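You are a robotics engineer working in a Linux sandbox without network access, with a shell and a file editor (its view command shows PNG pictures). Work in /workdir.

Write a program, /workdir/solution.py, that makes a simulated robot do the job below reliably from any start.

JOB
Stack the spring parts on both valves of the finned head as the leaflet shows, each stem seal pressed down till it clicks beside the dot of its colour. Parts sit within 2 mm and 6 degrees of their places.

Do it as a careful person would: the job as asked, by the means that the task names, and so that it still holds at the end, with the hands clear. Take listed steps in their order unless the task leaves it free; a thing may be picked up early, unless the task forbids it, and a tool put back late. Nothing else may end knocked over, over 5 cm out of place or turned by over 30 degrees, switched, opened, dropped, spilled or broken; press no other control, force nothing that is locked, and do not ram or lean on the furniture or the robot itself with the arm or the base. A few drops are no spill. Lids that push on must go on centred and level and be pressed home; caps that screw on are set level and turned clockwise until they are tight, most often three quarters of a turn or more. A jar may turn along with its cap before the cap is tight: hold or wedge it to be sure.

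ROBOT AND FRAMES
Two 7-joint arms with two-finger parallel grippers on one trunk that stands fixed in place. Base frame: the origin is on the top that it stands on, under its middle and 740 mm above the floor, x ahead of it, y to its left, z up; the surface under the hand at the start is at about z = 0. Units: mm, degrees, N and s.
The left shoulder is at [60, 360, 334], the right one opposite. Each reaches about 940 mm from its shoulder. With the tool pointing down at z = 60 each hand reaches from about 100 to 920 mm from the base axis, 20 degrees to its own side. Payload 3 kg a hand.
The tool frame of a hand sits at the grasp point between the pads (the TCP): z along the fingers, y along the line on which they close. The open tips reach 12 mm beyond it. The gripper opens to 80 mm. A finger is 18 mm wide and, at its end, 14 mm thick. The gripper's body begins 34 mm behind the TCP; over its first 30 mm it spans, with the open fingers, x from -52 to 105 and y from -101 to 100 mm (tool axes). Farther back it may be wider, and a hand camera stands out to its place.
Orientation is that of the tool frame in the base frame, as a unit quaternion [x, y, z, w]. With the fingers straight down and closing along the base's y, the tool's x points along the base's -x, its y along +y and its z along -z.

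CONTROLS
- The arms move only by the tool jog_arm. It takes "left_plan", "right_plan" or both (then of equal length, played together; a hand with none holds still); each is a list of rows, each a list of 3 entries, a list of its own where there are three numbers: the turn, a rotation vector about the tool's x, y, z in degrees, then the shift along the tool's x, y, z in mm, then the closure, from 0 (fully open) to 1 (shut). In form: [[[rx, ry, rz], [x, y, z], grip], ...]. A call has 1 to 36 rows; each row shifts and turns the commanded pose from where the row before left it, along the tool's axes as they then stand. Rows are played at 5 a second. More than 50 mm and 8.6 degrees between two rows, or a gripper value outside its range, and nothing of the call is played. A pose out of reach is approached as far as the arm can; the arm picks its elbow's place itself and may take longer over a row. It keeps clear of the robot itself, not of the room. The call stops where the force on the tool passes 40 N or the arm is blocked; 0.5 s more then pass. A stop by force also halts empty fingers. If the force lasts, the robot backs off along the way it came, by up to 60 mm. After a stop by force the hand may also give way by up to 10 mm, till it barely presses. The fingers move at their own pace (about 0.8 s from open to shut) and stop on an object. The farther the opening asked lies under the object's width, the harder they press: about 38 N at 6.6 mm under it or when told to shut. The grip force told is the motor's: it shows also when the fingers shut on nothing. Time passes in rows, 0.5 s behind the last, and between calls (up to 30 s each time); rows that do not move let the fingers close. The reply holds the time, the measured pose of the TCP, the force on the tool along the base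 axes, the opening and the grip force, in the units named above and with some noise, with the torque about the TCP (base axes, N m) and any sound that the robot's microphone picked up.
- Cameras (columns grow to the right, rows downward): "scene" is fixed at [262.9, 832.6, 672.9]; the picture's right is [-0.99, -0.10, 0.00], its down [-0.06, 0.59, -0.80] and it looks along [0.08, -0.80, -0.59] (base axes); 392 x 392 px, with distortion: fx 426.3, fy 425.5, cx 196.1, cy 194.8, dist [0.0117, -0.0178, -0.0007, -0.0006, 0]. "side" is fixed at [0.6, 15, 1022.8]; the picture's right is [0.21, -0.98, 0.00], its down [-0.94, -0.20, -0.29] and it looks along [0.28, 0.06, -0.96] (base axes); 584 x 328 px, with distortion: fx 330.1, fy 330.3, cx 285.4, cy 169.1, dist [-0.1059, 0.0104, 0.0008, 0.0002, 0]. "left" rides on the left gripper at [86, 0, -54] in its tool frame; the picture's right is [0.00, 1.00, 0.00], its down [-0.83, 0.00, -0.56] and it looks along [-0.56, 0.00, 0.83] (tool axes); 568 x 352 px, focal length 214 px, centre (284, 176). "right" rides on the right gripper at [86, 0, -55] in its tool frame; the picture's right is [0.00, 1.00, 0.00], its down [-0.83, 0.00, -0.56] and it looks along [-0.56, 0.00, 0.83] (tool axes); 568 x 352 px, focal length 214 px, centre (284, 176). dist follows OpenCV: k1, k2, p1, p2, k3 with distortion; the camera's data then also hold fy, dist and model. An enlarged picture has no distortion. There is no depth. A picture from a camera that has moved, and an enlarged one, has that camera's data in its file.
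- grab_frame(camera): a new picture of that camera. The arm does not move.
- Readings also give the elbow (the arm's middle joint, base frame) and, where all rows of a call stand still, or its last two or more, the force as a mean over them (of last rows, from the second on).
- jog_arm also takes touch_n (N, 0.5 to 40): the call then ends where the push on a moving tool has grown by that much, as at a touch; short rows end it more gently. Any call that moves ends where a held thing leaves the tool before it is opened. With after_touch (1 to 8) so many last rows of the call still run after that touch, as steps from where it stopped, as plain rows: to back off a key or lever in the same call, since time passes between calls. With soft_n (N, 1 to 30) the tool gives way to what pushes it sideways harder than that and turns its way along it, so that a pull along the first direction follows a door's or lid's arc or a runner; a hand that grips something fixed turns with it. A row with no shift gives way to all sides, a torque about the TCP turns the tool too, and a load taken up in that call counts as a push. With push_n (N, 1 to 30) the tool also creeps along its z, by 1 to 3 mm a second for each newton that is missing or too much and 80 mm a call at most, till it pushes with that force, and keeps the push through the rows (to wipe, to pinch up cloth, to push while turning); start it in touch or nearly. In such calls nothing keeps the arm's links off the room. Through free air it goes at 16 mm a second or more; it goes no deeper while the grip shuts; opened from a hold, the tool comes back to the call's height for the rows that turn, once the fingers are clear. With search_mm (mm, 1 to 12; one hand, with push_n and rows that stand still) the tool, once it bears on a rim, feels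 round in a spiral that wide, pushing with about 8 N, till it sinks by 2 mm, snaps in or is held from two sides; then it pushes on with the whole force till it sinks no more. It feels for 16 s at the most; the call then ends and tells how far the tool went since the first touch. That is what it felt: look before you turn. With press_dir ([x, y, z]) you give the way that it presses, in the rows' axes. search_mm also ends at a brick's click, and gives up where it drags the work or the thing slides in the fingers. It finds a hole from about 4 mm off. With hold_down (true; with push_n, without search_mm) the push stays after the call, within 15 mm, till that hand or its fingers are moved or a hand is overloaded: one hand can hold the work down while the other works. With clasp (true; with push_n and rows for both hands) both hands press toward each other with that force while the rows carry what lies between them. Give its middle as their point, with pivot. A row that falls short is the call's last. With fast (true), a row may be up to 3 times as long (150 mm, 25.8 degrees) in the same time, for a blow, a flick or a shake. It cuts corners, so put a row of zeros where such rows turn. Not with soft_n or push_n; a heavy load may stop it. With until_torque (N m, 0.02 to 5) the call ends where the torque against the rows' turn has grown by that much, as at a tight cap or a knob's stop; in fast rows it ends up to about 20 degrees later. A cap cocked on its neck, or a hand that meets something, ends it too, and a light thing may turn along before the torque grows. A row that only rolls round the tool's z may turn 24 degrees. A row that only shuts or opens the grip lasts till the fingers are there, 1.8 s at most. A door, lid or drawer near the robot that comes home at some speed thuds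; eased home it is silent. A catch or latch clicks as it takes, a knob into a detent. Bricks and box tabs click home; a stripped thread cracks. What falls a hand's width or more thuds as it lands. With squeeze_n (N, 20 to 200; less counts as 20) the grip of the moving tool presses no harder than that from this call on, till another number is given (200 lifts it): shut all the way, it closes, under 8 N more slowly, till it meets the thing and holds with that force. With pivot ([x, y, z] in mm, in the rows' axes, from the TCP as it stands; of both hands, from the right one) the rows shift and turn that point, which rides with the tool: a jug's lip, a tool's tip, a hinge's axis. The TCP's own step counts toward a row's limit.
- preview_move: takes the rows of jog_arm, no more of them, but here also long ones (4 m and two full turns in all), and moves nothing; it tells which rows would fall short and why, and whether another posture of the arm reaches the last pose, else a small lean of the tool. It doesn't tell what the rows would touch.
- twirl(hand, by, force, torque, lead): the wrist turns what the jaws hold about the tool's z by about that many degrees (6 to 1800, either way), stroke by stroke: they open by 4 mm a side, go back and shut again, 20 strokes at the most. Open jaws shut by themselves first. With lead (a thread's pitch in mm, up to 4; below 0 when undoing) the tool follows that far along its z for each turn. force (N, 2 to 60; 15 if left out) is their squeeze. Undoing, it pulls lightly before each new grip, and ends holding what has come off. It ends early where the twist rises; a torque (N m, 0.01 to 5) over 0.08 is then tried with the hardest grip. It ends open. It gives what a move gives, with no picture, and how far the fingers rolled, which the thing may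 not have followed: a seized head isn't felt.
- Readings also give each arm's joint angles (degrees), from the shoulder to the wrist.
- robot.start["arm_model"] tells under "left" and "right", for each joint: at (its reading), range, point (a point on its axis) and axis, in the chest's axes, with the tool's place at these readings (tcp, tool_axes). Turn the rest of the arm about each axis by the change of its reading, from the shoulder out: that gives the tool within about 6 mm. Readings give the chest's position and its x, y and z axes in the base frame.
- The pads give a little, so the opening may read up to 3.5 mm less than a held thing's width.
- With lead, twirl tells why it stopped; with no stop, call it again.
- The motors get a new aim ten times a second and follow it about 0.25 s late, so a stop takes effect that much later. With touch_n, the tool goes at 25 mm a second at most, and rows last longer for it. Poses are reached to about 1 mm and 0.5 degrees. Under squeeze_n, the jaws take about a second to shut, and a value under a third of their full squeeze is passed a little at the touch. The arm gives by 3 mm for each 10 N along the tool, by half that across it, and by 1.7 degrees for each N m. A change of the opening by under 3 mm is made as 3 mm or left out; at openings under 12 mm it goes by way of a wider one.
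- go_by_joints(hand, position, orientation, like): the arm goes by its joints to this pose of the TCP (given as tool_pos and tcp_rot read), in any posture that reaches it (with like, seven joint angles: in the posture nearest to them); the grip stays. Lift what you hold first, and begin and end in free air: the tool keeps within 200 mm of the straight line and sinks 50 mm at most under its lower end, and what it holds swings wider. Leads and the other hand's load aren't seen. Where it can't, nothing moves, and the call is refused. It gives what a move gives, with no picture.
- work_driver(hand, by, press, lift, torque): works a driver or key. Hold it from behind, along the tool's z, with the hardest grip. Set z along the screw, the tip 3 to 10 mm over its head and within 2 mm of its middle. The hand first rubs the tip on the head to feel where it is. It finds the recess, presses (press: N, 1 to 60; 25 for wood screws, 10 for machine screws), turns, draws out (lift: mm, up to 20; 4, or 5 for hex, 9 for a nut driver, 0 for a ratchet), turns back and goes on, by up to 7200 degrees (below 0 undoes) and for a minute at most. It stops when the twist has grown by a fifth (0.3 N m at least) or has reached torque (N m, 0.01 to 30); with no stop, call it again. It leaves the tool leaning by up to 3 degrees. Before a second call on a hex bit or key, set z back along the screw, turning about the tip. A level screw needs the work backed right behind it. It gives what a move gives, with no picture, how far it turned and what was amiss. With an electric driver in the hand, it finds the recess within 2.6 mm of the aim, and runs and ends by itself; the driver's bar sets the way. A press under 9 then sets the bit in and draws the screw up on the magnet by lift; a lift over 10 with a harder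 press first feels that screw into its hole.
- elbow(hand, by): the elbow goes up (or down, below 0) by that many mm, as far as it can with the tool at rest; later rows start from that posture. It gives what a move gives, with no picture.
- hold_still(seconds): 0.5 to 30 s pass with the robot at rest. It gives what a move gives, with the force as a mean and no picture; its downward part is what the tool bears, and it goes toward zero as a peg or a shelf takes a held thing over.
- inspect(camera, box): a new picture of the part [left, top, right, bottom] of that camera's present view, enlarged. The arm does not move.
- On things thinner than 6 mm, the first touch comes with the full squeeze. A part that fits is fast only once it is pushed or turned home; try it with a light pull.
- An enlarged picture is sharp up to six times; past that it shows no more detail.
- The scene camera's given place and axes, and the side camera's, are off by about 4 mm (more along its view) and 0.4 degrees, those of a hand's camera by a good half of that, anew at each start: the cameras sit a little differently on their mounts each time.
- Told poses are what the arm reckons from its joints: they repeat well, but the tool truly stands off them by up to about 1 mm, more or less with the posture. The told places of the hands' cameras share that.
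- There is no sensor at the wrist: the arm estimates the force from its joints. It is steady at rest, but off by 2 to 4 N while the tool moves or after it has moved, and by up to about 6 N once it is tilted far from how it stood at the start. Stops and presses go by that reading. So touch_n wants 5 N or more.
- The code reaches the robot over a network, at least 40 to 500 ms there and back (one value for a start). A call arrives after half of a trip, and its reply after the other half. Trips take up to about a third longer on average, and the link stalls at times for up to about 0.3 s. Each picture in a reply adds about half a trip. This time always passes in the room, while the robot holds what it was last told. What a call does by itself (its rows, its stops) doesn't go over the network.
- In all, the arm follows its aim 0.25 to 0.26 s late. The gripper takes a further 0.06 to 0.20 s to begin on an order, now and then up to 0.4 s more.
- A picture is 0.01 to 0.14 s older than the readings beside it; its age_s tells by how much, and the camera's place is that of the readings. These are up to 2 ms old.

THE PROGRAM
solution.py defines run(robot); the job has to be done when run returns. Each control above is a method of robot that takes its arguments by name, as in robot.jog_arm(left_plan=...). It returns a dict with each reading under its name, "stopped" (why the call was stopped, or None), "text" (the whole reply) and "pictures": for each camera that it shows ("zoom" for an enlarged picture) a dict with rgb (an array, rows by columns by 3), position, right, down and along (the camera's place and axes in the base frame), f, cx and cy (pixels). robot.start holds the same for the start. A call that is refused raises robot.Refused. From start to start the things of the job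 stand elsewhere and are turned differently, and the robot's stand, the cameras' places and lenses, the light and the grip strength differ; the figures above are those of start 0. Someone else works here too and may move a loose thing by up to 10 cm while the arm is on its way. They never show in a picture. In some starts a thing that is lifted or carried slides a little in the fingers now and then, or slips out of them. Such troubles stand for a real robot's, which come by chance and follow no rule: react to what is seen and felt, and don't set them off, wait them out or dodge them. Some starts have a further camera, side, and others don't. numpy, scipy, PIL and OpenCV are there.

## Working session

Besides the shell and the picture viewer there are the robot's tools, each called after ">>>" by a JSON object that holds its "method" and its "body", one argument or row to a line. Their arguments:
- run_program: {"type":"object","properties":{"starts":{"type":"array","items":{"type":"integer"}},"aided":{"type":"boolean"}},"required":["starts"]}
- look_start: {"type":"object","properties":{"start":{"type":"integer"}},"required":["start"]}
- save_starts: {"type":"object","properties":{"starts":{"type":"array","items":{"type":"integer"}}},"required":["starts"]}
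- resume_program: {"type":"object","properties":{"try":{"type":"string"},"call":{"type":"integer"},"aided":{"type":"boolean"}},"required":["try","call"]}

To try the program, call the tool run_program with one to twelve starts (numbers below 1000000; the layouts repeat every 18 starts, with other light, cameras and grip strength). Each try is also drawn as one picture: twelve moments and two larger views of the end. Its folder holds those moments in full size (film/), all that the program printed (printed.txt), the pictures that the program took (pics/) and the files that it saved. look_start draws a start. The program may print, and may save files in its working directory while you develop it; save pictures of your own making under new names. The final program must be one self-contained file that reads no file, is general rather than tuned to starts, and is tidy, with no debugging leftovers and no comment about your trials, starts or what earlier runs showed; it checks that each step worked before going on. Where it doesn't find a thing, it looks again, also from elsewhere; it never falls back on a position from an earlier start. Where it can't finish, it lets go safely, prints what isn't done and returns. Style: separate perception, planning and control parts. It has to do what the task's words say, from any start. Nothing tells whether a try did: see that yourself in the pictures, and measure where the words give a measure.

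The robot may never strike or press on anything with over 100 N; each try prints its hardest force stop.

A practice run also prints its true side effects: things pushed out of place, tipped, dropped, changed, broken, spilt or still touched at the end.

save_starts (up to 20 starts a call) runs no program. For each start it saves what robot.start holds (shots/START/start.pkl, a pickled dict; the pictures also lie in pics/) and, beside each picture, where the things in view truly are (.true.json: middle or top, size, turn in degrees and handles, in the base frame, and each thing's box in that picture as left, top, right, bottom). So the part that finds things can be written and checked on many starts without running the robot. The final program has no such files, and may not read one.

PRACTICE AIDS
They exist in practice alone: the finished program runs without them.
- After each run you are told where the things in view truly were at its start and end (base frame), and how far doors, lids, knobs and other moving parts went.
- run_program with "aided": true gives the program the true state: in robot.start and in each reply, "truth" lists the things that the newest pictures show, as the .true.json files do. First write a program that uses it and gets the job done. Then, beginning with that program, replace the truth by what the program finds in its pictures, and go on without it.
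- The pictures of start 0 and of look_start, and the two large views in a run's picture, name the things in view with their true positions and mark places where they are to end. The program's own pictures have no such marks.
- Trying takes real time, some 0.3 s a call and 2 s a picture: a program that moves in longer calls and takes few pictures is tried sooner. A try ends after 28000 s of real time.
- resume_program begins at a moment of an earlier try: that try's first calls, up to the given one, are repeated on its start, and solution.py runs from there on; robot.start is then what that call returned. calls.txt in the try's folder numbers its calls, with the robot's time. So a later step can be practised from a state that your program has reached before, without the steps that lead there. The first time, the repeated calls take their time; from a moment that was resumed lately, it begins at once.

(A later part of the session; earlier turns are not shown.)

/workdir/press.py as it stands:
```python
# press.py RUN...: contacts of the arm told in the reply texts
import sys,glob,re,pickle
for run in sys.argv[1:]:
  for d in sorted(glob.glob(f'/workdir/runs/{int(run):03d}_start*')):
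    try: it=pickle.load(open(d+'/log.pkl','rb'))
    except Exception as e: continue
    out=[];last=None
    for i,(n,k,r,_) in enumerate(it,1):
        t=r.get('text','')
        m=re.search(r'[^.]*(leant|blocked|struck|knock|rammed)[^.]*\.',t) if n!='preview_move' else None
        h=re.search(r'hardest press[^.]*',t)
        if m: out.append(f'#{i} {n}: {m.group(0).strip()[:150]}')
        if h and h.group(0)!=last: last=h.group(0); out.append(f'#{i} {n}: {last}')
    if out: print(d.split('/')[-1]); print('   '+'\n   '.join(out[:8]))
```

>>> {"method": "run_program", "body": {
  "starts": [200,201,202,203,204,205,206,207,208,209,210,211]
}}

```text
start 200: the program ran to its end; ended at 634 s after 411 calls; force stops 1, the hardest at 40 N; side effects: none; picture: runs/057_start200/film.png
truly, at the start (base frame, mm): finned head middle [314.0, 0.0, 54.0], turned -151.0 degrees; spring seat middle [272.0, 155.0, 16.0], turned -90.0 degrees; inner spring middle [270.0, -237.0, 23.0], turned -80.0 degrees; outer spring middle [282.0, -306.0, 25.0], turned -80.0 degrees; spring retainer middle [272.0, 265.0, 16.0], turned -90.0 degrees; spring seat middle [328.0, 155.0, 16.0], turned -90.0 degrees; inner spring middle [325.0, -227.0, 23.0], turned -80.0 degrees; outer spring middle [337.0, -296.0, 25.0], turned -80.0 degrees; spring retainer middle [328.0, 265.0, 16.0], turned -90.0 degrees; green stem seal middle [272.0, 210.0, 11.0], turned -90.0 degrees; red stem seal middle [328.0, 210.0, 11.0], turned -90.0 degrees; spring leaflet middle [548.0, -49.0, 133.0], turned -88.0 degrees; seal tray middle [300.0, 210.0, 9.0], turned -90.0 degrees
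truly, at the end (base frame, mm): finned head middle [314.0, 0.0, 54.0], turned -151.0 degrees; spring seat middle [339.0, 14.0, 61.0], turned -75.0 degrees; inner spring middle [339.0, 14.0, 81.0], turned -46.0 degrees; outer spring middle [339.0, 15.0, 81.0], turned -123.0 degrees; spring retainer middle [339.0, 14.0, 99.0], turned -90.0 degrees; spring seat middle [288.0, -13.0, 61.0], turned -75.0 degrees; inner spring middle [289.0, -13.0, 81.0], turned -95.0 degrees; outer spring middle [288.0, -13.0, 81.0], turned -79.0 degrees; spring retainer middle [288.0, -13.0, 99.0], turned -90.0 degrees; green stem seal middle [339.0, 14.0, 71.0], turned -101.0 degrees; red stem seal middle [288.0, -14.0, 71.0], turned -76.0 degrees; spring leaflet middle [548.0, -49.0, 133.0], turned -88.0 degrees; seal tray middle [300.0, 209.0, 9.0], turned -90.0 degrees; spring tray middle [304.0, -266.0, 8.0], turned -80.0 degrees

start 201: the program ran to its end; ended at 592 s after 400 calls; force stops 0; side effects: none; picture: runs/057_start201/film.png
truly, at the start (base frame, mm): finned head middle [321.0, -95.0, 54.0], turned -22.0 degrees; spring seat middle [276.0, 55.0, 16.0], turned -87.0 degrees; inner spring middle [270.0, -305.0, 23.0], turned -76.0 degrees; outer spring middle [287.0, -373.0, 25.0], turned -76.0 degrees; spring retainer middle [271.0, 165.0, 16.0], turned -87.0 degrees; spring seat middle [332.0, 58.0, 16.0], turned -87.0 degrees; inner spring middle [325.0, -291.0, 23.0], turned -76.0 degrees; outer spring middle [342.0, -359.0, 25.0], turned -76.0 degrees; spring retainer middle [327.0, 167.0, 16.0], turned -87.0 degrees; green stem seal middle [273.0, 110.0, 11.0], turned -87.0 degrees; red stem seal middle [329.0, 112.0, 11.0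], turned -87.0 degrees; spring leaflet middle [561.0, -68.0, 133.0], turned -80.0 degrees; spring tray middle [306.0, -332.0, 8.0], turned -76.0 degrees
truly, at the end (base frame, mm): finned head middle [321.0, -95.0, 54.0], turned -22.0 degrees; spring seat middle [294.0, -84.0, 61.0], turned -44.0 degrees; inner spring middle [294.0, -84.0, 81.0], turned -75.0 degrees; outer spring middle [294.0, -84.0, 81.0], turned -75.0 degrees; spring retainer middle [294.0, -84.0, 99.0], turned -89.0 degrees; spring seat middle [348.0, -106.0, 61.0], turned -28.0 degrees; inner spring middle [348.0, -106.0, 81.0], turned -76.0 degrees; outer spring middle [347.0, -106.0, 81.0], turned -75.0 degrees; spring retainer middle [348.0, -106.0, 99.0], turned -73.0 degrees; green stem seal middle [294.0, -84.0, 71.0], turned -88.0 degrees; red stem seal middle [348.0, -106.0, 71.0], turned -89.0 degrees; seal tray middle [301.0, 111.0, 9.0], turned -88.0 degrees; spring leaflet middle [561.0, -68.0, 133.0], turned -80.0 degrees

start 202: the program ran to its end; ended at 658 s after 478 calls; force stops 0; side effects: none; picture: runs/057_start202/film.png
truly, at the start (base frame, mm): finned head middle [261.0, -9.0, 54.0], turned -10.0 degrees; spring seat middle [272.0, 155.0, 16.0], turned -90.0 degrees; inner spring middle [284.0, -232.0, 23.0], turned -79.0 degrees; outer spring middle [297.0, -301.0, 25.0], turned -79.0 degrees; spring retainer middle [272.0, 265.0, 16.0], turned -90.0 degrees; spring seat middle [328.0, 155.0, 16.0], turned -90.0 degrees; inner spring middle [339.0, -221.0, 23.0], turned -79.0 degrees; outer spring middle [352.0, -290.0, 25.0], turned -79.0 degrees; spring retainer middle [328.0, 265.0, 16.0], turned -90.0 degrees; green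 stem seal middle [272.0, 210.0, 11.0], turned -90.0 degrees; red stem seal middle [328.0, 210.0, 11.0], turned -90.0 degrees; spring leaflet middle [574.0, 79.0, 133.0], turned -87.0 degrees; seal tray middle [300.0, 210.0, 9.0], turned -90.0 degrees; spring tray middle [318.0, -261.0, 8.0], turned -79.0 degrees
truly, at the end (base frame, mm): finned head middle [261.0, -10.0, 54.0], turned -11.0 degrees; spring seat middle [233.0, -4.0, 61.0], turned -32.0 degrees; inner spring middle [290.0, -14.0, 81.0], turned -79.0 degrees; outer spring middle [290.0, -14.0, 81.0], turned -79.0 degrees; spring retainer middle [290.0, -15.0, 99.0], turned -76.0 degrees; spring seat middle [290.0, -15.0, 61.0], turned -136.0 degrees; inner spring middle [233.0, -4.0, 81.0], turned -78.0 degrees; outer spring middle [233.0, -4.0, 81.0], turned -78.0 degrees; spring retainer middle [233.0, -4.0, 99.0], turned -89.0 degrees; green stem seal middle [233.0, -4.0, 71.0], turned -90.0 degrees; red stem seal middle [290.0, -15.0, 71.0], turned -90.0 degrees; spring leaflet middle [574.0, 79.0, 133.0], turned -87.0 degrees; seal tray middle [299.0, 210.0, 9.0], turned -90.0 degrees; spring tray middle [318.0, -261.0, 8.0], turned -79.0 degrees
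Looking again: the spring seat slipped out of the fingers

start 203: the program ran to its end; ended at 510 s after 398 calls; force stops 0; side effects: none; picture: runs/057_start203/film.png
truly, at the start (base frame, mm): finned head middle [310.0, 2.0, 54.0], turned 107.0 degrees; spring seat middle [272.0, 155.0, 16.0], turned -90.0 degrees; inner spring middle [247.0, -188.0, 23.0], turned -87.0 degrees; outer spring middle [251.0, -258.0, 25.0], turned -87.0 degrees; spring retainer middle [272.0, 265.0, 16.0], turned -90.0 degrees; spring seat middle [328.0, 155.0, 16.0], turned -90.0 degrees; inner spring middle [303.0, -185.0, 23.0], turned -87.0 degrees; outer spring middle [307.0, -255.0, 25.0], turned -87.0 degrees; spring retainer middle [328.0, 265.0, 16.0], turned -90.0 degrees; green stem seal middle [272.0, 210.0, 11.0], turned -90.0 degrees; red stem seal middle [328.0, 210.0, 11.0], turned -90.0 degrees; spring leaflet middle [565.0, -86.0, 133.0], turned -92.0 degrees; seal tray middle [300.0, 210.0, 9.0], turned -90.0 degrees; spring tray middle [277.0, -222.0, 8.0], turned -87.0 degrees
truly, at the end (base frame, mm): finned head middle [310.0, 2.0, 54.0], turned 107.0 degrees; spring seat middle [318.0, -26.0, 61.0], turned -90.0 degrees; inner spring middle [318.0, -26.0, 81.0], turned -118.0 degrees; outer spring middle [318.0, -27.0, 81.0], turned -43.0 degrees; spring retainer middle [318.0, -26.0, 99.0], turned -90.0 degrees; spring seat middle [301.0, 30.0, 61.0], turned -151.0 degrees; inner spring middle [302.0, 30.0, 81.0], turned -88.0 degrees; outer spring middle [301.0, 30.0, 81.0], turned -118.0 degrees; spring retainer middle [302.0, 30.0, 99.0], turned -90.0 degrees; green stem seal middle [318.0, -26.0, 71.0], turned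 -90.0 degrees; red stem seal middle [302.0, 29.0, 71.0], turned -91.0 degrees; spring leaflet middle [565.0, -86.0, 133.0], turned -92.0 degrees; seal tray middle [300.0, 208.0, 9.0], turned -90.0 degrees; spring tray middle [277.0, -222.0, 8.0], turned -87.0 degrees

start 204: the program ran to its end; ended at 539 s after 433 calls; force stops 0; side effects: none; picture: runs/057_start204/film.png
truly, at the start (base frame, mm): finned head middle [309.0, -42.0, 54.0], turned 90.0 degrees; spring seat middle [222.0, 105.0, 16.0], turned -90.0 degrees; inner spring middle [229.0, -308.0, 23.0], turned -55.0 degrees; outer spring middle [270.0, -365.0, 25.0], turned -55.0 degrees; spring retainer middle [222.0, 215.0, 16.0], turned -90.0 degrees; spring seat middle [278.0, 105.0, 16.0], turned -90.0 degrees; inner spring middle [275.0, -275.0, 23.0], turned -55.0 degrees; outer spring middle [316.0, -333.0, 25.0], turned -55.0 degrees; spring retainer middle [278.0, 215.0, 16.0], turned -90.0 degrees; green stem seal middle [222.0, 160.0, 11.0], turned -90.0 degrees; red stem seal middle [278.0, 160.0, 11.0], turned -90.0 degrees; spring leaflet middle [536.0, -36.0, 133.0], turned -100.0 degrees; seal tray middle [250.0, 160.0, 9.0], turned -90.0 degrees
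truly, at the end (base frame, mm): finned head middle [308.0, -42.0, 54.0], turned 90.0 degrees; spring seat middle [308.0, -71.0, 61.0], turned -150.0 degrees; inner spring middle [308.0, -71.0, 81.0], turned -55.0 degrees; outer spring middle [308.0, -71.0, 81.0], turned -10.0 degrees; spring retainer middle [308.0, -71.0, 99.0], turned -81.0 degrees; spring seat middle [308.0, -13.0, 61.0], turned -120.0 degrees; inner spring middle [308.0, -13.0, 81.0], turned -55.0 degrees; outer spring middle [308.0, -14.0, 81.0], turned -25.0 degrees; spring retainer middle [308.0, -13.0, 99.0], turned -88.0 degrees; green stem seal middle [308.0, -71.0, 71.0], turned -91.0 degrees; red stem seal middle [308.0, -13.0, 71.0], turned -90.0 degrees; spring leaflet middle [536.0, -36.0, 133.0], turned -100.0 degrees; seal tray middle [250.0, 160.0, 9.0], turned -90.0 degrees

start 205: the program ran to its end; ended at 522 s after 401 calls; force stops 1, the hardest at 40 N; side effects: none; picture: runs/057_start205/film.png
truly, at the start (base frame, mm): finned head middle [282.0, -105.0, 54.0], turned 3.0 degrees; spring seat middle [272.0, 55.0, 16.0], turned -90.0 degrees; inner spring middle [260.0, -274.0, 23.0], turned -94.0 degrees; outer spring middle [255.0, -344.0, 25.0], turned -94.0 degrees; spring retainer middle [272.0, 165.0, 16.0], turned -90.0 degrees; spring seat middle [328.0, 55.0, 16.0], turned -90.0 degrees; inner spring middle [316.0, -278.0, 23.0], turned -94.0 degrees; outer spring middle [311.0, -348.0, 25.0], turned -94.0 degrees; spring retainer middle [328.0, 165.0, 16.0], turned -90.0 degrees; green stem seal middle [272.0, 110.0, 11.0], turned -90.0 degrees; red stem seal middle [328.0, 110.0, 11.0], turned -90.0 degrees; spring leaflet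 middle [521.0, -174.0, 133.0], turned -83.0 degrees; spring tray middle [286.0, -311.0, 8.0], turned -94.0 degrees; seal tray middle [300.0, 110.0, 9.0], turned -90.0 degrees
truly, at the end (base frame, mm): finned head middle [282.0, -105.0, 54.0], turned 3.0 degrees; spring seat middle [311.0, -103.0, 61.0], turned -180.0 degrees; inner spring middle [310.0, -104.0, 81.0], turned -95.0 degrees; outer spring middle [310.0, -103.0, 81.0], turned -94.0 degrees; spring retainer middle [311.0, -104.0, 99.0], turned -92.0 degrees; spring seat middle [253.0, -106.0, 61.0], turned -150.0 degrees; inner spring middle [252.0, -106.0, 81.0], turned -97.0 degrees; outer spring middle [253.0, -106.0, 81.0], turned -95.0 degrees; spring retainer middle [253.0, -106.0, 99.0], turned -98.0 degrees; green stem seal middle [253.0, -106.0, 71.0], turned -90.0 degrees; red stem seal middle [311.0, -103.0, 71.0], turned -88.0 degrees; seal tray middle [299.0, 109.0, 9.0], turned -90.0 degrees; spring leaflet middle [521.0, -174.0, 133.0], turned -83.0 degrees

start 206: the program ran to its end; ended at 610 s after 463 calls; force stops 0; side effects: none; picture: runs/057_start206/film.png
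truly, at the start (base frame, mm): finned head middle [259.0, 8.0, 54.0], turned 72.0 degrees; spring seat middle [272.0, 155.0, 16.0], turned -90.0 degrees; inner spring middle [253.0, -178.0, 23.0], turned -93.0 degrees; outer spring middle [249.0, -248.0, 25.0], turned -93.0 degrees; spring retainer middle [272.0, 265.0, 16.0], turned -90.0 degrees; spring seat middle [328.0, 155.0, 16.0], turned -90.0 degrees; inner spring middle [309.0, -181.0, 23.0], turned -93.0 degrees; outer spring middle [305.0, -251.0, 25.0], turned -93.0 degrees; spring retainer middle [328.0, 265.0, 16.0], turned -90.0 degrees; green stem seal middle [272.0, 210.0, 11.0], turned -90.0 degrees; red stem seal middle [328.0, 210.0, 11.0], turned -90.0 degrees; spring leaflet middle [564.0, -18.0, 133.0], turned -94.0 degrees; seal tray middle [300.0, 210.0, 9.0], turned -90.0 degrees
truly, at the end (base frame, mm): finned head middle [258.0, 6.0, 54.0], turned 73.0 degrees; spring seat middle [267.0, 34.0, 61.0], turned -15.0 degrees; inner spring middle [267.0, 34.0, 81.0], turned -92.0 degrees; outer spring middle [267.0, 34.0, 81.0], turned -62.0 degrees; spring retainer middle [267.0, 34.0, 99.0], turned -89.0 degrees; spring seat middle [249.0, -21.0, 61.0], turned -13.0 degrees; inner spring middle [250.0, -21.0, 81.0], turned -61.0 degrees; outer spring middle [249.0, -21.0, 81.0], turned -47.0 degrees; spring retainer middle [249.0, -21.0, 99.0], turned -90.0 degrees; green stem seal middle [250.0, -21.0, 71.0], turned -90.0 degrees; red stem seal middle [267.0, 34.0, 71.0], turned -90.0 degrees; spring leaflet middle [564.0, -18.0, 133.0], turned -94.0 degrees; seal tray middle [298.0, 208.0, 9.0], turned -90.0 degrees; spring tray middle [279.0, -215.0, 8.0], turned -93.0 degrees
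Looking again: the spring seat slipped out of the fingers

start 207: the program ran to its end; ended at 518 s after 495 calls; force stops 2, the hardest at 75 N; side effects: none; picture: runs/057_start207/film.png
truly, at the start (base frame, mm): finned head middle [171.0, -98.0, 54.0], turned -166.0 degrees; spring seat middle [222.0, 55.0, 16.0], turned -90.0 degrees; inner spring middle [225.0, -312.0, 23.0], turned -101.0 degrees; outer spring middle [212.0, -381.0, 25.0], turned -101.0 degrees; spring retainer middle [222.0, 165.0, 16.0], turned -90.0 degrees; spring seat middle [278.0, 55.0, 16.0], turned -90.0 degrees; inner spring middle [280.0, -323.0, 23.0], turned -101.0 degrees; outer spring middle [267.0, -392.0, 25.0], turned -101.0 degrees; spring retainer middle [278.0, 165.0, 16.0], turned -90.0 degrees; green stem seal middle [222.0, 110.0, 11.0], turned -90.0 degrees; red stem seal middle [278.0, 110.0, 11.0], turned -90.0 degrees; spring leaflet middle [541.0, -98.0, 133.0], turned -86.0 degrees; spring tray middle [246.0, -352.0, 8.0], turned -101.0 degrees; seal tray middle [250.0, 110.0, 9.0], turned -90.0 degrees
truly, at the end (base frame, mm): finned head middle [171.0, -99.0, 54.0], turned -166.0 degrees; spring seat middle [143.0, -106.0, 61.0], turned 30.0 degrees; inner spring middle [143.0, -106.0, 81.0], turned -147.0 degrees; outer spring middle [143.0, -106.0, 81.0], turned 4.0 degrees; spring retainer middle [143.0, -106.0, 99.0], turned -90.0 degrees; spring seat middle [200.0, -92.0, 61.0], turned -90.0 degrees; inner spring middle [200.0, -92.0, 81.0], turned -101.0 degrees; outer spring middle [200.0, -92.0, 81.0], turned -146.0 degrees; spring retainer middle [200.0, -92.0, 99.0], turned -90.0 degrees; green stem seal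 middle [200.0, -91.0, 71.0], turned -92.0 degrees; red stem seal middle [143.0, -106.0, 71.0], turned -90.0 degrees; seal tray middle [250.0, 110.0, 9.0], turned -90.0 degrees; spring leaflet middle [541.0, -98.0, 133.0], turned -86.0 degrees

start 208: the program ran to its end; ended at 518 s after 415 calls; force stops 0; side effects: none; picture: runs/057_start208/film.png
truly, at the start (base frame, mm): finned head middle [306.0, -11.0, 54.0], turned 73.0 degrees; spring seat middle [222.0, 155.0, 16.0], turned -90.0 degrees; inner spring middle [221.0, -211.0, 23.0], turned -80.0 degrees; outer spring middle [233.0, -280.0, 25.0], turned -80.0 degrees; spring retainer middle [222.0, 265.0, 16.0], turned -90.0 degrees; spring seat middle [278.0, 155.0, 16.0], turned -90.0 degrees; inner spring middle [276.0, -201.0, 23.0], turned -80.0 degrees; outer spring middle [288.0, -270.0, 25.0], turned -80.0 degrees; spring retainer middle [278.0, 265.0, 16.0], turned -90.0 degrees; red stem seal middle [278.0, 210.0, 11.0], turned -90.0 degrees; spring leaflet middle [528.0, -74.0, 133.0], turned -81.0 degrees
truly, at the end (base frame, mm): finned head middle [305.0, -12.0, 54.0], turned 73.0 degrees; spring seat middle [297.0, -39.0, 61.0], turned -45.0 degrees; inner spring middle [297.0, -40.0, 81.0], turned -50.0 degrees; outer spring middle [297.0, -39.0, 81.0], turned -35.0 degrees; spring retainer middle [297.0, -39.0, 99.0], turned -95.0 degrees; spring seat middle [314.0, 16.0, 61.0], turned -136.0 degrees; inner spring middle [314.0, 16.0, 81.0], turned -80.0 degrees; outer spring middle [314.0, 17.0, 81.0], turned -50.0 degrees; spring retainer middle [314.0, 16.0, 99.0], turned -90.0 degrees; green stem seal middle [297.0, -39.0, 71.0], turned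 -44.0 degrees; red stem seal middle [314.0, 16.0, 71.0], turned -90.0 degrees; spring leaflet middle [528.0, -74.0, 133.0], turned -81.0 degrees; seal tray middle [251.0, 212.0, 9.0], turned -90.0 degrees; spring tray middle [255.0, -240.0, 8.0], turned -80.0 degrees

start 209: the program ran to its end; ended at 673 s after 412 calls; force stops 1, the hardest at 40 N; side effects: none; picture: runs/057_start209/film.png
truly, at the start (base frame, mm): finned head middle [326.0, -25.0, 54.0], turned 31.0 degrees; spring seat middle [262.0, 157.0, 16.0], turned -92.0 degrees; inner spring middle [272.0, -199.0, 23.0], turned -110.0 degrees; outer spring middle [248.0, -265.0, 25.0], turned -110.0 degrees; spring retainer middle [265.0, 267.0, 16.0], turned -92.0 degrees; spring seat middle [318.0, 155.0, 16.0], turned -92.0 degrees; inner spring middle [325.0, -218.0, 23.0], turned -110.0 degrees; outer spring middle [301.0, -284.0, 25.0], turned -110.0 degrees; spring retainer middle [321.0, 265.0, 16.0], turned -92.0 degrees; green stem seal middle [263.0, 212.0, 11.0], turned -92.0 degrees; red stem seal middle [319.0, 210.0, 11.0], turned -92.0 degrees; spring leaflet middle [561.0, 57.0, 133.0], turned -87.0 degrees; spring tray middle [287.0, -242.0, 8.0], turned -110.0 degrees; seal tray middle [291.0, 211.0, 9.0], turned -92.0 degrees
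truly, at the end (base frame, mm): finned head middle [323.0, -26.0, 54.0], turned 31.0 degrees; spring seat middle [299.0, -41.0, 61.0], turned -32.0 degrees; inner spring middle [348.0, -12.0, 81.0], turned -108.0 degrees; outer spring middle [348.0, -12.0, 81.0], turned -107.0 degrees; spring retainer middle [298.0, -41.0, 99.0], turned -93.0 degrees; spring seat middle [348.0, -12.0, 61.0], turned -31.0 degrees; inner spring middle [299.0, -41.0, 81.0], turned -109.0 degrees; outer spring middle [299.0, -41.0, 81.0], turned -94.0 degrees; spring retainer middle [348.0, -12.0, 99.0], turned -92.0 degrees; green stem seal middle [298.0, -41.0, 71.0], turned -91.0 degrees; red stem seal middle [348.0, -12.0, 71.0], turned -92.0 degrees; spring leaflet middle [561.0, 57.0, 133.0], turned -87.0 degrees; seal tray middle [291.0, 211.0, 9.0], turned -92.0 degrees; spring tray middle [286.0, -242.0, 8.0], turned -110.0 degrees

start 210: the program ran to its end; ended at 550 s after 406 calls; force stops 0; side effects: none; picture: runs/057_start210/film.png
truly, at the start (base frame, mm): finned head middle [250.0, -101.0, 54.0], turned -12.0 degrees; spring seat middle [273.0, 54.0, 16.0], turned -87.0 degrees; inner spring middle [270.0, -311.0, 23.0], turned -103.0 degrees; outer spring middle [255.0, -380.0, 25.0], turned -103.0 degrees; spring retainer middle [267.0, 164.0, 16.0], turned -87.0 degrees; spring seat middle [329.0, 58.0, 16.0], turned -87.0 degrees; inner spring middle [325.0, -324.0, 23.0], turned -103.0 degrees; outer spring middle [309.0, -392.0, 25.0], turned -103.0 degrees; spring retainer middle [323.0, 167.0, 16.0], turned -87.0 degrees; green stem seal middle [270.0, 109.0, 11.0], turned -87.0 degrees; red stem seal middle [326.0,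 113.0, 11.0], turned -87.0 degrees; spring leaflet middle [569.0, -214.0, 133.0], turned -88.0 degrees; seal tray middle [298.0, 111.0, 9.0], turned -87.0 degrees; spring tray middle [290.0, -352.0, 8.0], turned -103.0 degrees
truly, at the end (base frame, mm): finned head middle [249.0, -101.0, 54.0], turned -11.0 degrees; spring seat middle [278.0, -107.0, 61.0], turned 167.0 degrees; inner spring middle [278.0, -107.0, 81.0], turned -103.0 degrees; outer spring middle [278.0, -107.0, 81.0], turned -103.0 degrees; spring retainer middle [278.0, -107.0, 99.0], turned -72.0 degrees; spring seat middle [221.0, -95.0, 61.0], turned 167.0 degrees; inner spring middle [221.0, -95.0, 81.0], turned -103.0 degrees; outer spring middle [220.0, -95.0, 81.0], turned -104.0 degrees; spring retainer middle [221.0, -95.0, 99.0], turned -88.0 degrees; green stem seal middle [221.0, -95.0, 71.0], turned -89.0 degrees; red stem seal middle [278.0, -107.0, 71.0], turned -89.0 degrees; seal tray middle [297.0, 110.0, 9.0], turned -87.0 degrees; spring leaflet middle [569.0, -214.0, 133.0], turned -88.0 degrees

start 211: the program ran to its end; ended at 629 s after 407 calls; force stops 0; side effects: none; picture: runs/057_start211/film.png
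truly, at the start (base frame, mm): finned head middle [185.0, -19.0, 54.0], turned -90.0 degrees; spring seat middle [222.0, 155.0, 16.0], turned -90.0 degrees; inner spring middle [199.0, -207.0, 23.0], turned -92.0 degrees; outer spring middle [196.0, -277.0, 25.0], turned -92.0 degrees; spring retainer middle [222.0, 265.0, 16.0], turned -90.0 degrees; spring seat middle [278.0, 155.0, 16.0], turned -90.0 degrees; inner spring middle [255.0, -210.0, 23.0], turned -92.0 degrees; outer spring middle [252.0, -280.0, 25.0], turned -92.0 degrees; spring retainer middle [278.0, 265.0, 16.0], turned -90.0 degrees; green stem seal middle [222.0, 210.0, 11.0], turned -90.0 degrees; red stem seal middle [278.0, 210.0, 11.0], turned -90.0 degrees; spring leaflet middle [477.0, -83.0, 133.0], turned -84.0 degrees; seal tray middle [250.0, 210.0, 9.0], turned -90.0 degrees
truly, at the end (base frame, mm): finned head middle [185.0, -19.0, 54.0], turned -90.0 degrees; spring seat middle [184.0, -48.0, 61.0], turned -46.0 degrees; inner spring middle [184.0, -48.0, 81.0], turned -93.0 degrees; outer spring middle [184.0, -48.0, 81.0], turned 74.0 degrees; spring retainer middle [184.0, -48.0, 99.0], turned -106.0 degrees; spring seat middle [185.0, 10.0, 61.0], turned -30.0 degrees; inner spring middle [185.0, 10.0, 81.0], turned -120.0 degrees; outer spring middle [185.0, 10.0, 81.0], turned -137.0 degrees; spring retainer middle [185.0, 10.0, 99.0], turned -89.0 degrees; green stem seal middle [185.0, 10.0, 71.0], turned -89.0 degrees; red stem seal middle [184.0, -48.0, 71.0], turned -90.0 degrees; spring leaflet middle [477.0, -83.0, 133.0], turned -84.0 degrees; seal tray middle [250.0, 210.0, 9.0], turned -90.0 degrees; spring tray middle [226.0, -243.0, 8.0], turned -92.0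 degrees
```

```bash
cd /workdir && python press.py 057 2>&1 | tail -20; grep -n -i "force\|stop" runs/057_start207/trace.txt | head -20; grep -n -i "force\|stop" runs/057_start200/trace.txt runs/057_start205/trace.txt runs/057_start209/trace.txt | head -40
```

```text
62:    #223 right {'touch_n': 14} [142.7, -104.6, 80.8] F [1.2, 0.3, 3.2] w 14.2 31.1  the force on the tool changed by as much as was asked; the c
73:    #252 right {'touch_n': 14} [198.9, -90.9, 112.5] F [-1.3, 1.6, 1.0] w 14.2 30.9  the force on the tool changed by as much as was asked; the c
74:    #253 right {'touch_n': 14} [199.0, -90.9, 112.2] F [-1.5, 1.8, 1.6] w 14.2 30.9  the force on the tool changed by as much as was asked; the c
75:    #254 right {'push_n': 25} [199.1, -90.9, 78.1] F [-0.1, -2.2, 4.9] w 14.2 31.4 snap the force on the tool passed its limit at 75 N (the readings
76:    #255 right {} [199.3, -90.5, 78.4] F [0.7, 0.0, 0.8] w 17.2 0.0  the force on the tool passed its limit at 40 N (the readings
runs/057_start200/trace.txt:61:    #168 right {'touch_n': 14} [289.1, -14.0, 80.3] F [-1.1, 1.2, 0.5] w 14.2 32.4  the force on the tool changed by as much as was asked; the c
runs/057_start200/trace.txt:75:    #204 right {'touch_n': 14} [338.7, 14.0, 110.1] F [-2.6, -0.6, -1.5] w 13.9 33.0  the force on the tool changed by as much as was asked; the c
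runs/057_start200/trace.txt:76:    #205 right {'touch_n': 14} [338.9, 14.1, 109.2] F [-0.6, -1.5, -1.1] w 13.9 32.9  the force on the tool changed by as much as was asked; the c
runs/057_start200/trace.txt:78:    #207 right {'push_n': 28} [339.8, 13.3, 78.4] F [-3.3, 0.1, 1.3] w 14.0 33.1 snap the force on the tool passed its limit at 40 N (the readings
runs/057_start205/trace.txt:58:    #164 right {'touch_n': 14} [310.8, -103.5, 80.5] F [0.4, 0.0, 1.7] w 14.3 35.6  the force on the tool changed by as much as was asked; the c
runs/057_start205/trace.txt:69:    #194 right {'touch_n': 14} [252.8, -105.7, 79.7] F [0.1, -1.8, 3.7] w 14.3 37.5  the force on the tool changed by as much as was asked; the c
runs/057_start205/trace.txt:70:    #195 right {'push_n': 25} [252.6, -105.9, 78.2] F [-0.6, -1.5, 3.4] w 14.3 37.5 snap the force on the tool passed its limit at 40 N (the readings
runs/057_start209/trace.txt:59:    #170 right {'push_n': 25} [350.2, -10.6, 78.0] F [0.4, 2.1, 1.2] w 14.0 30.2 snap the force on the tool passed its limit at 40 N (the readings
runs/057_start209/trace.txt:69:    #198 right {'touch_n': 14} [297.8, -41.2, 112.8] F [0.5, -0.1, -0.6] w 14.0 33.5  the force on the tool changed by as much as was asked; the c
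```

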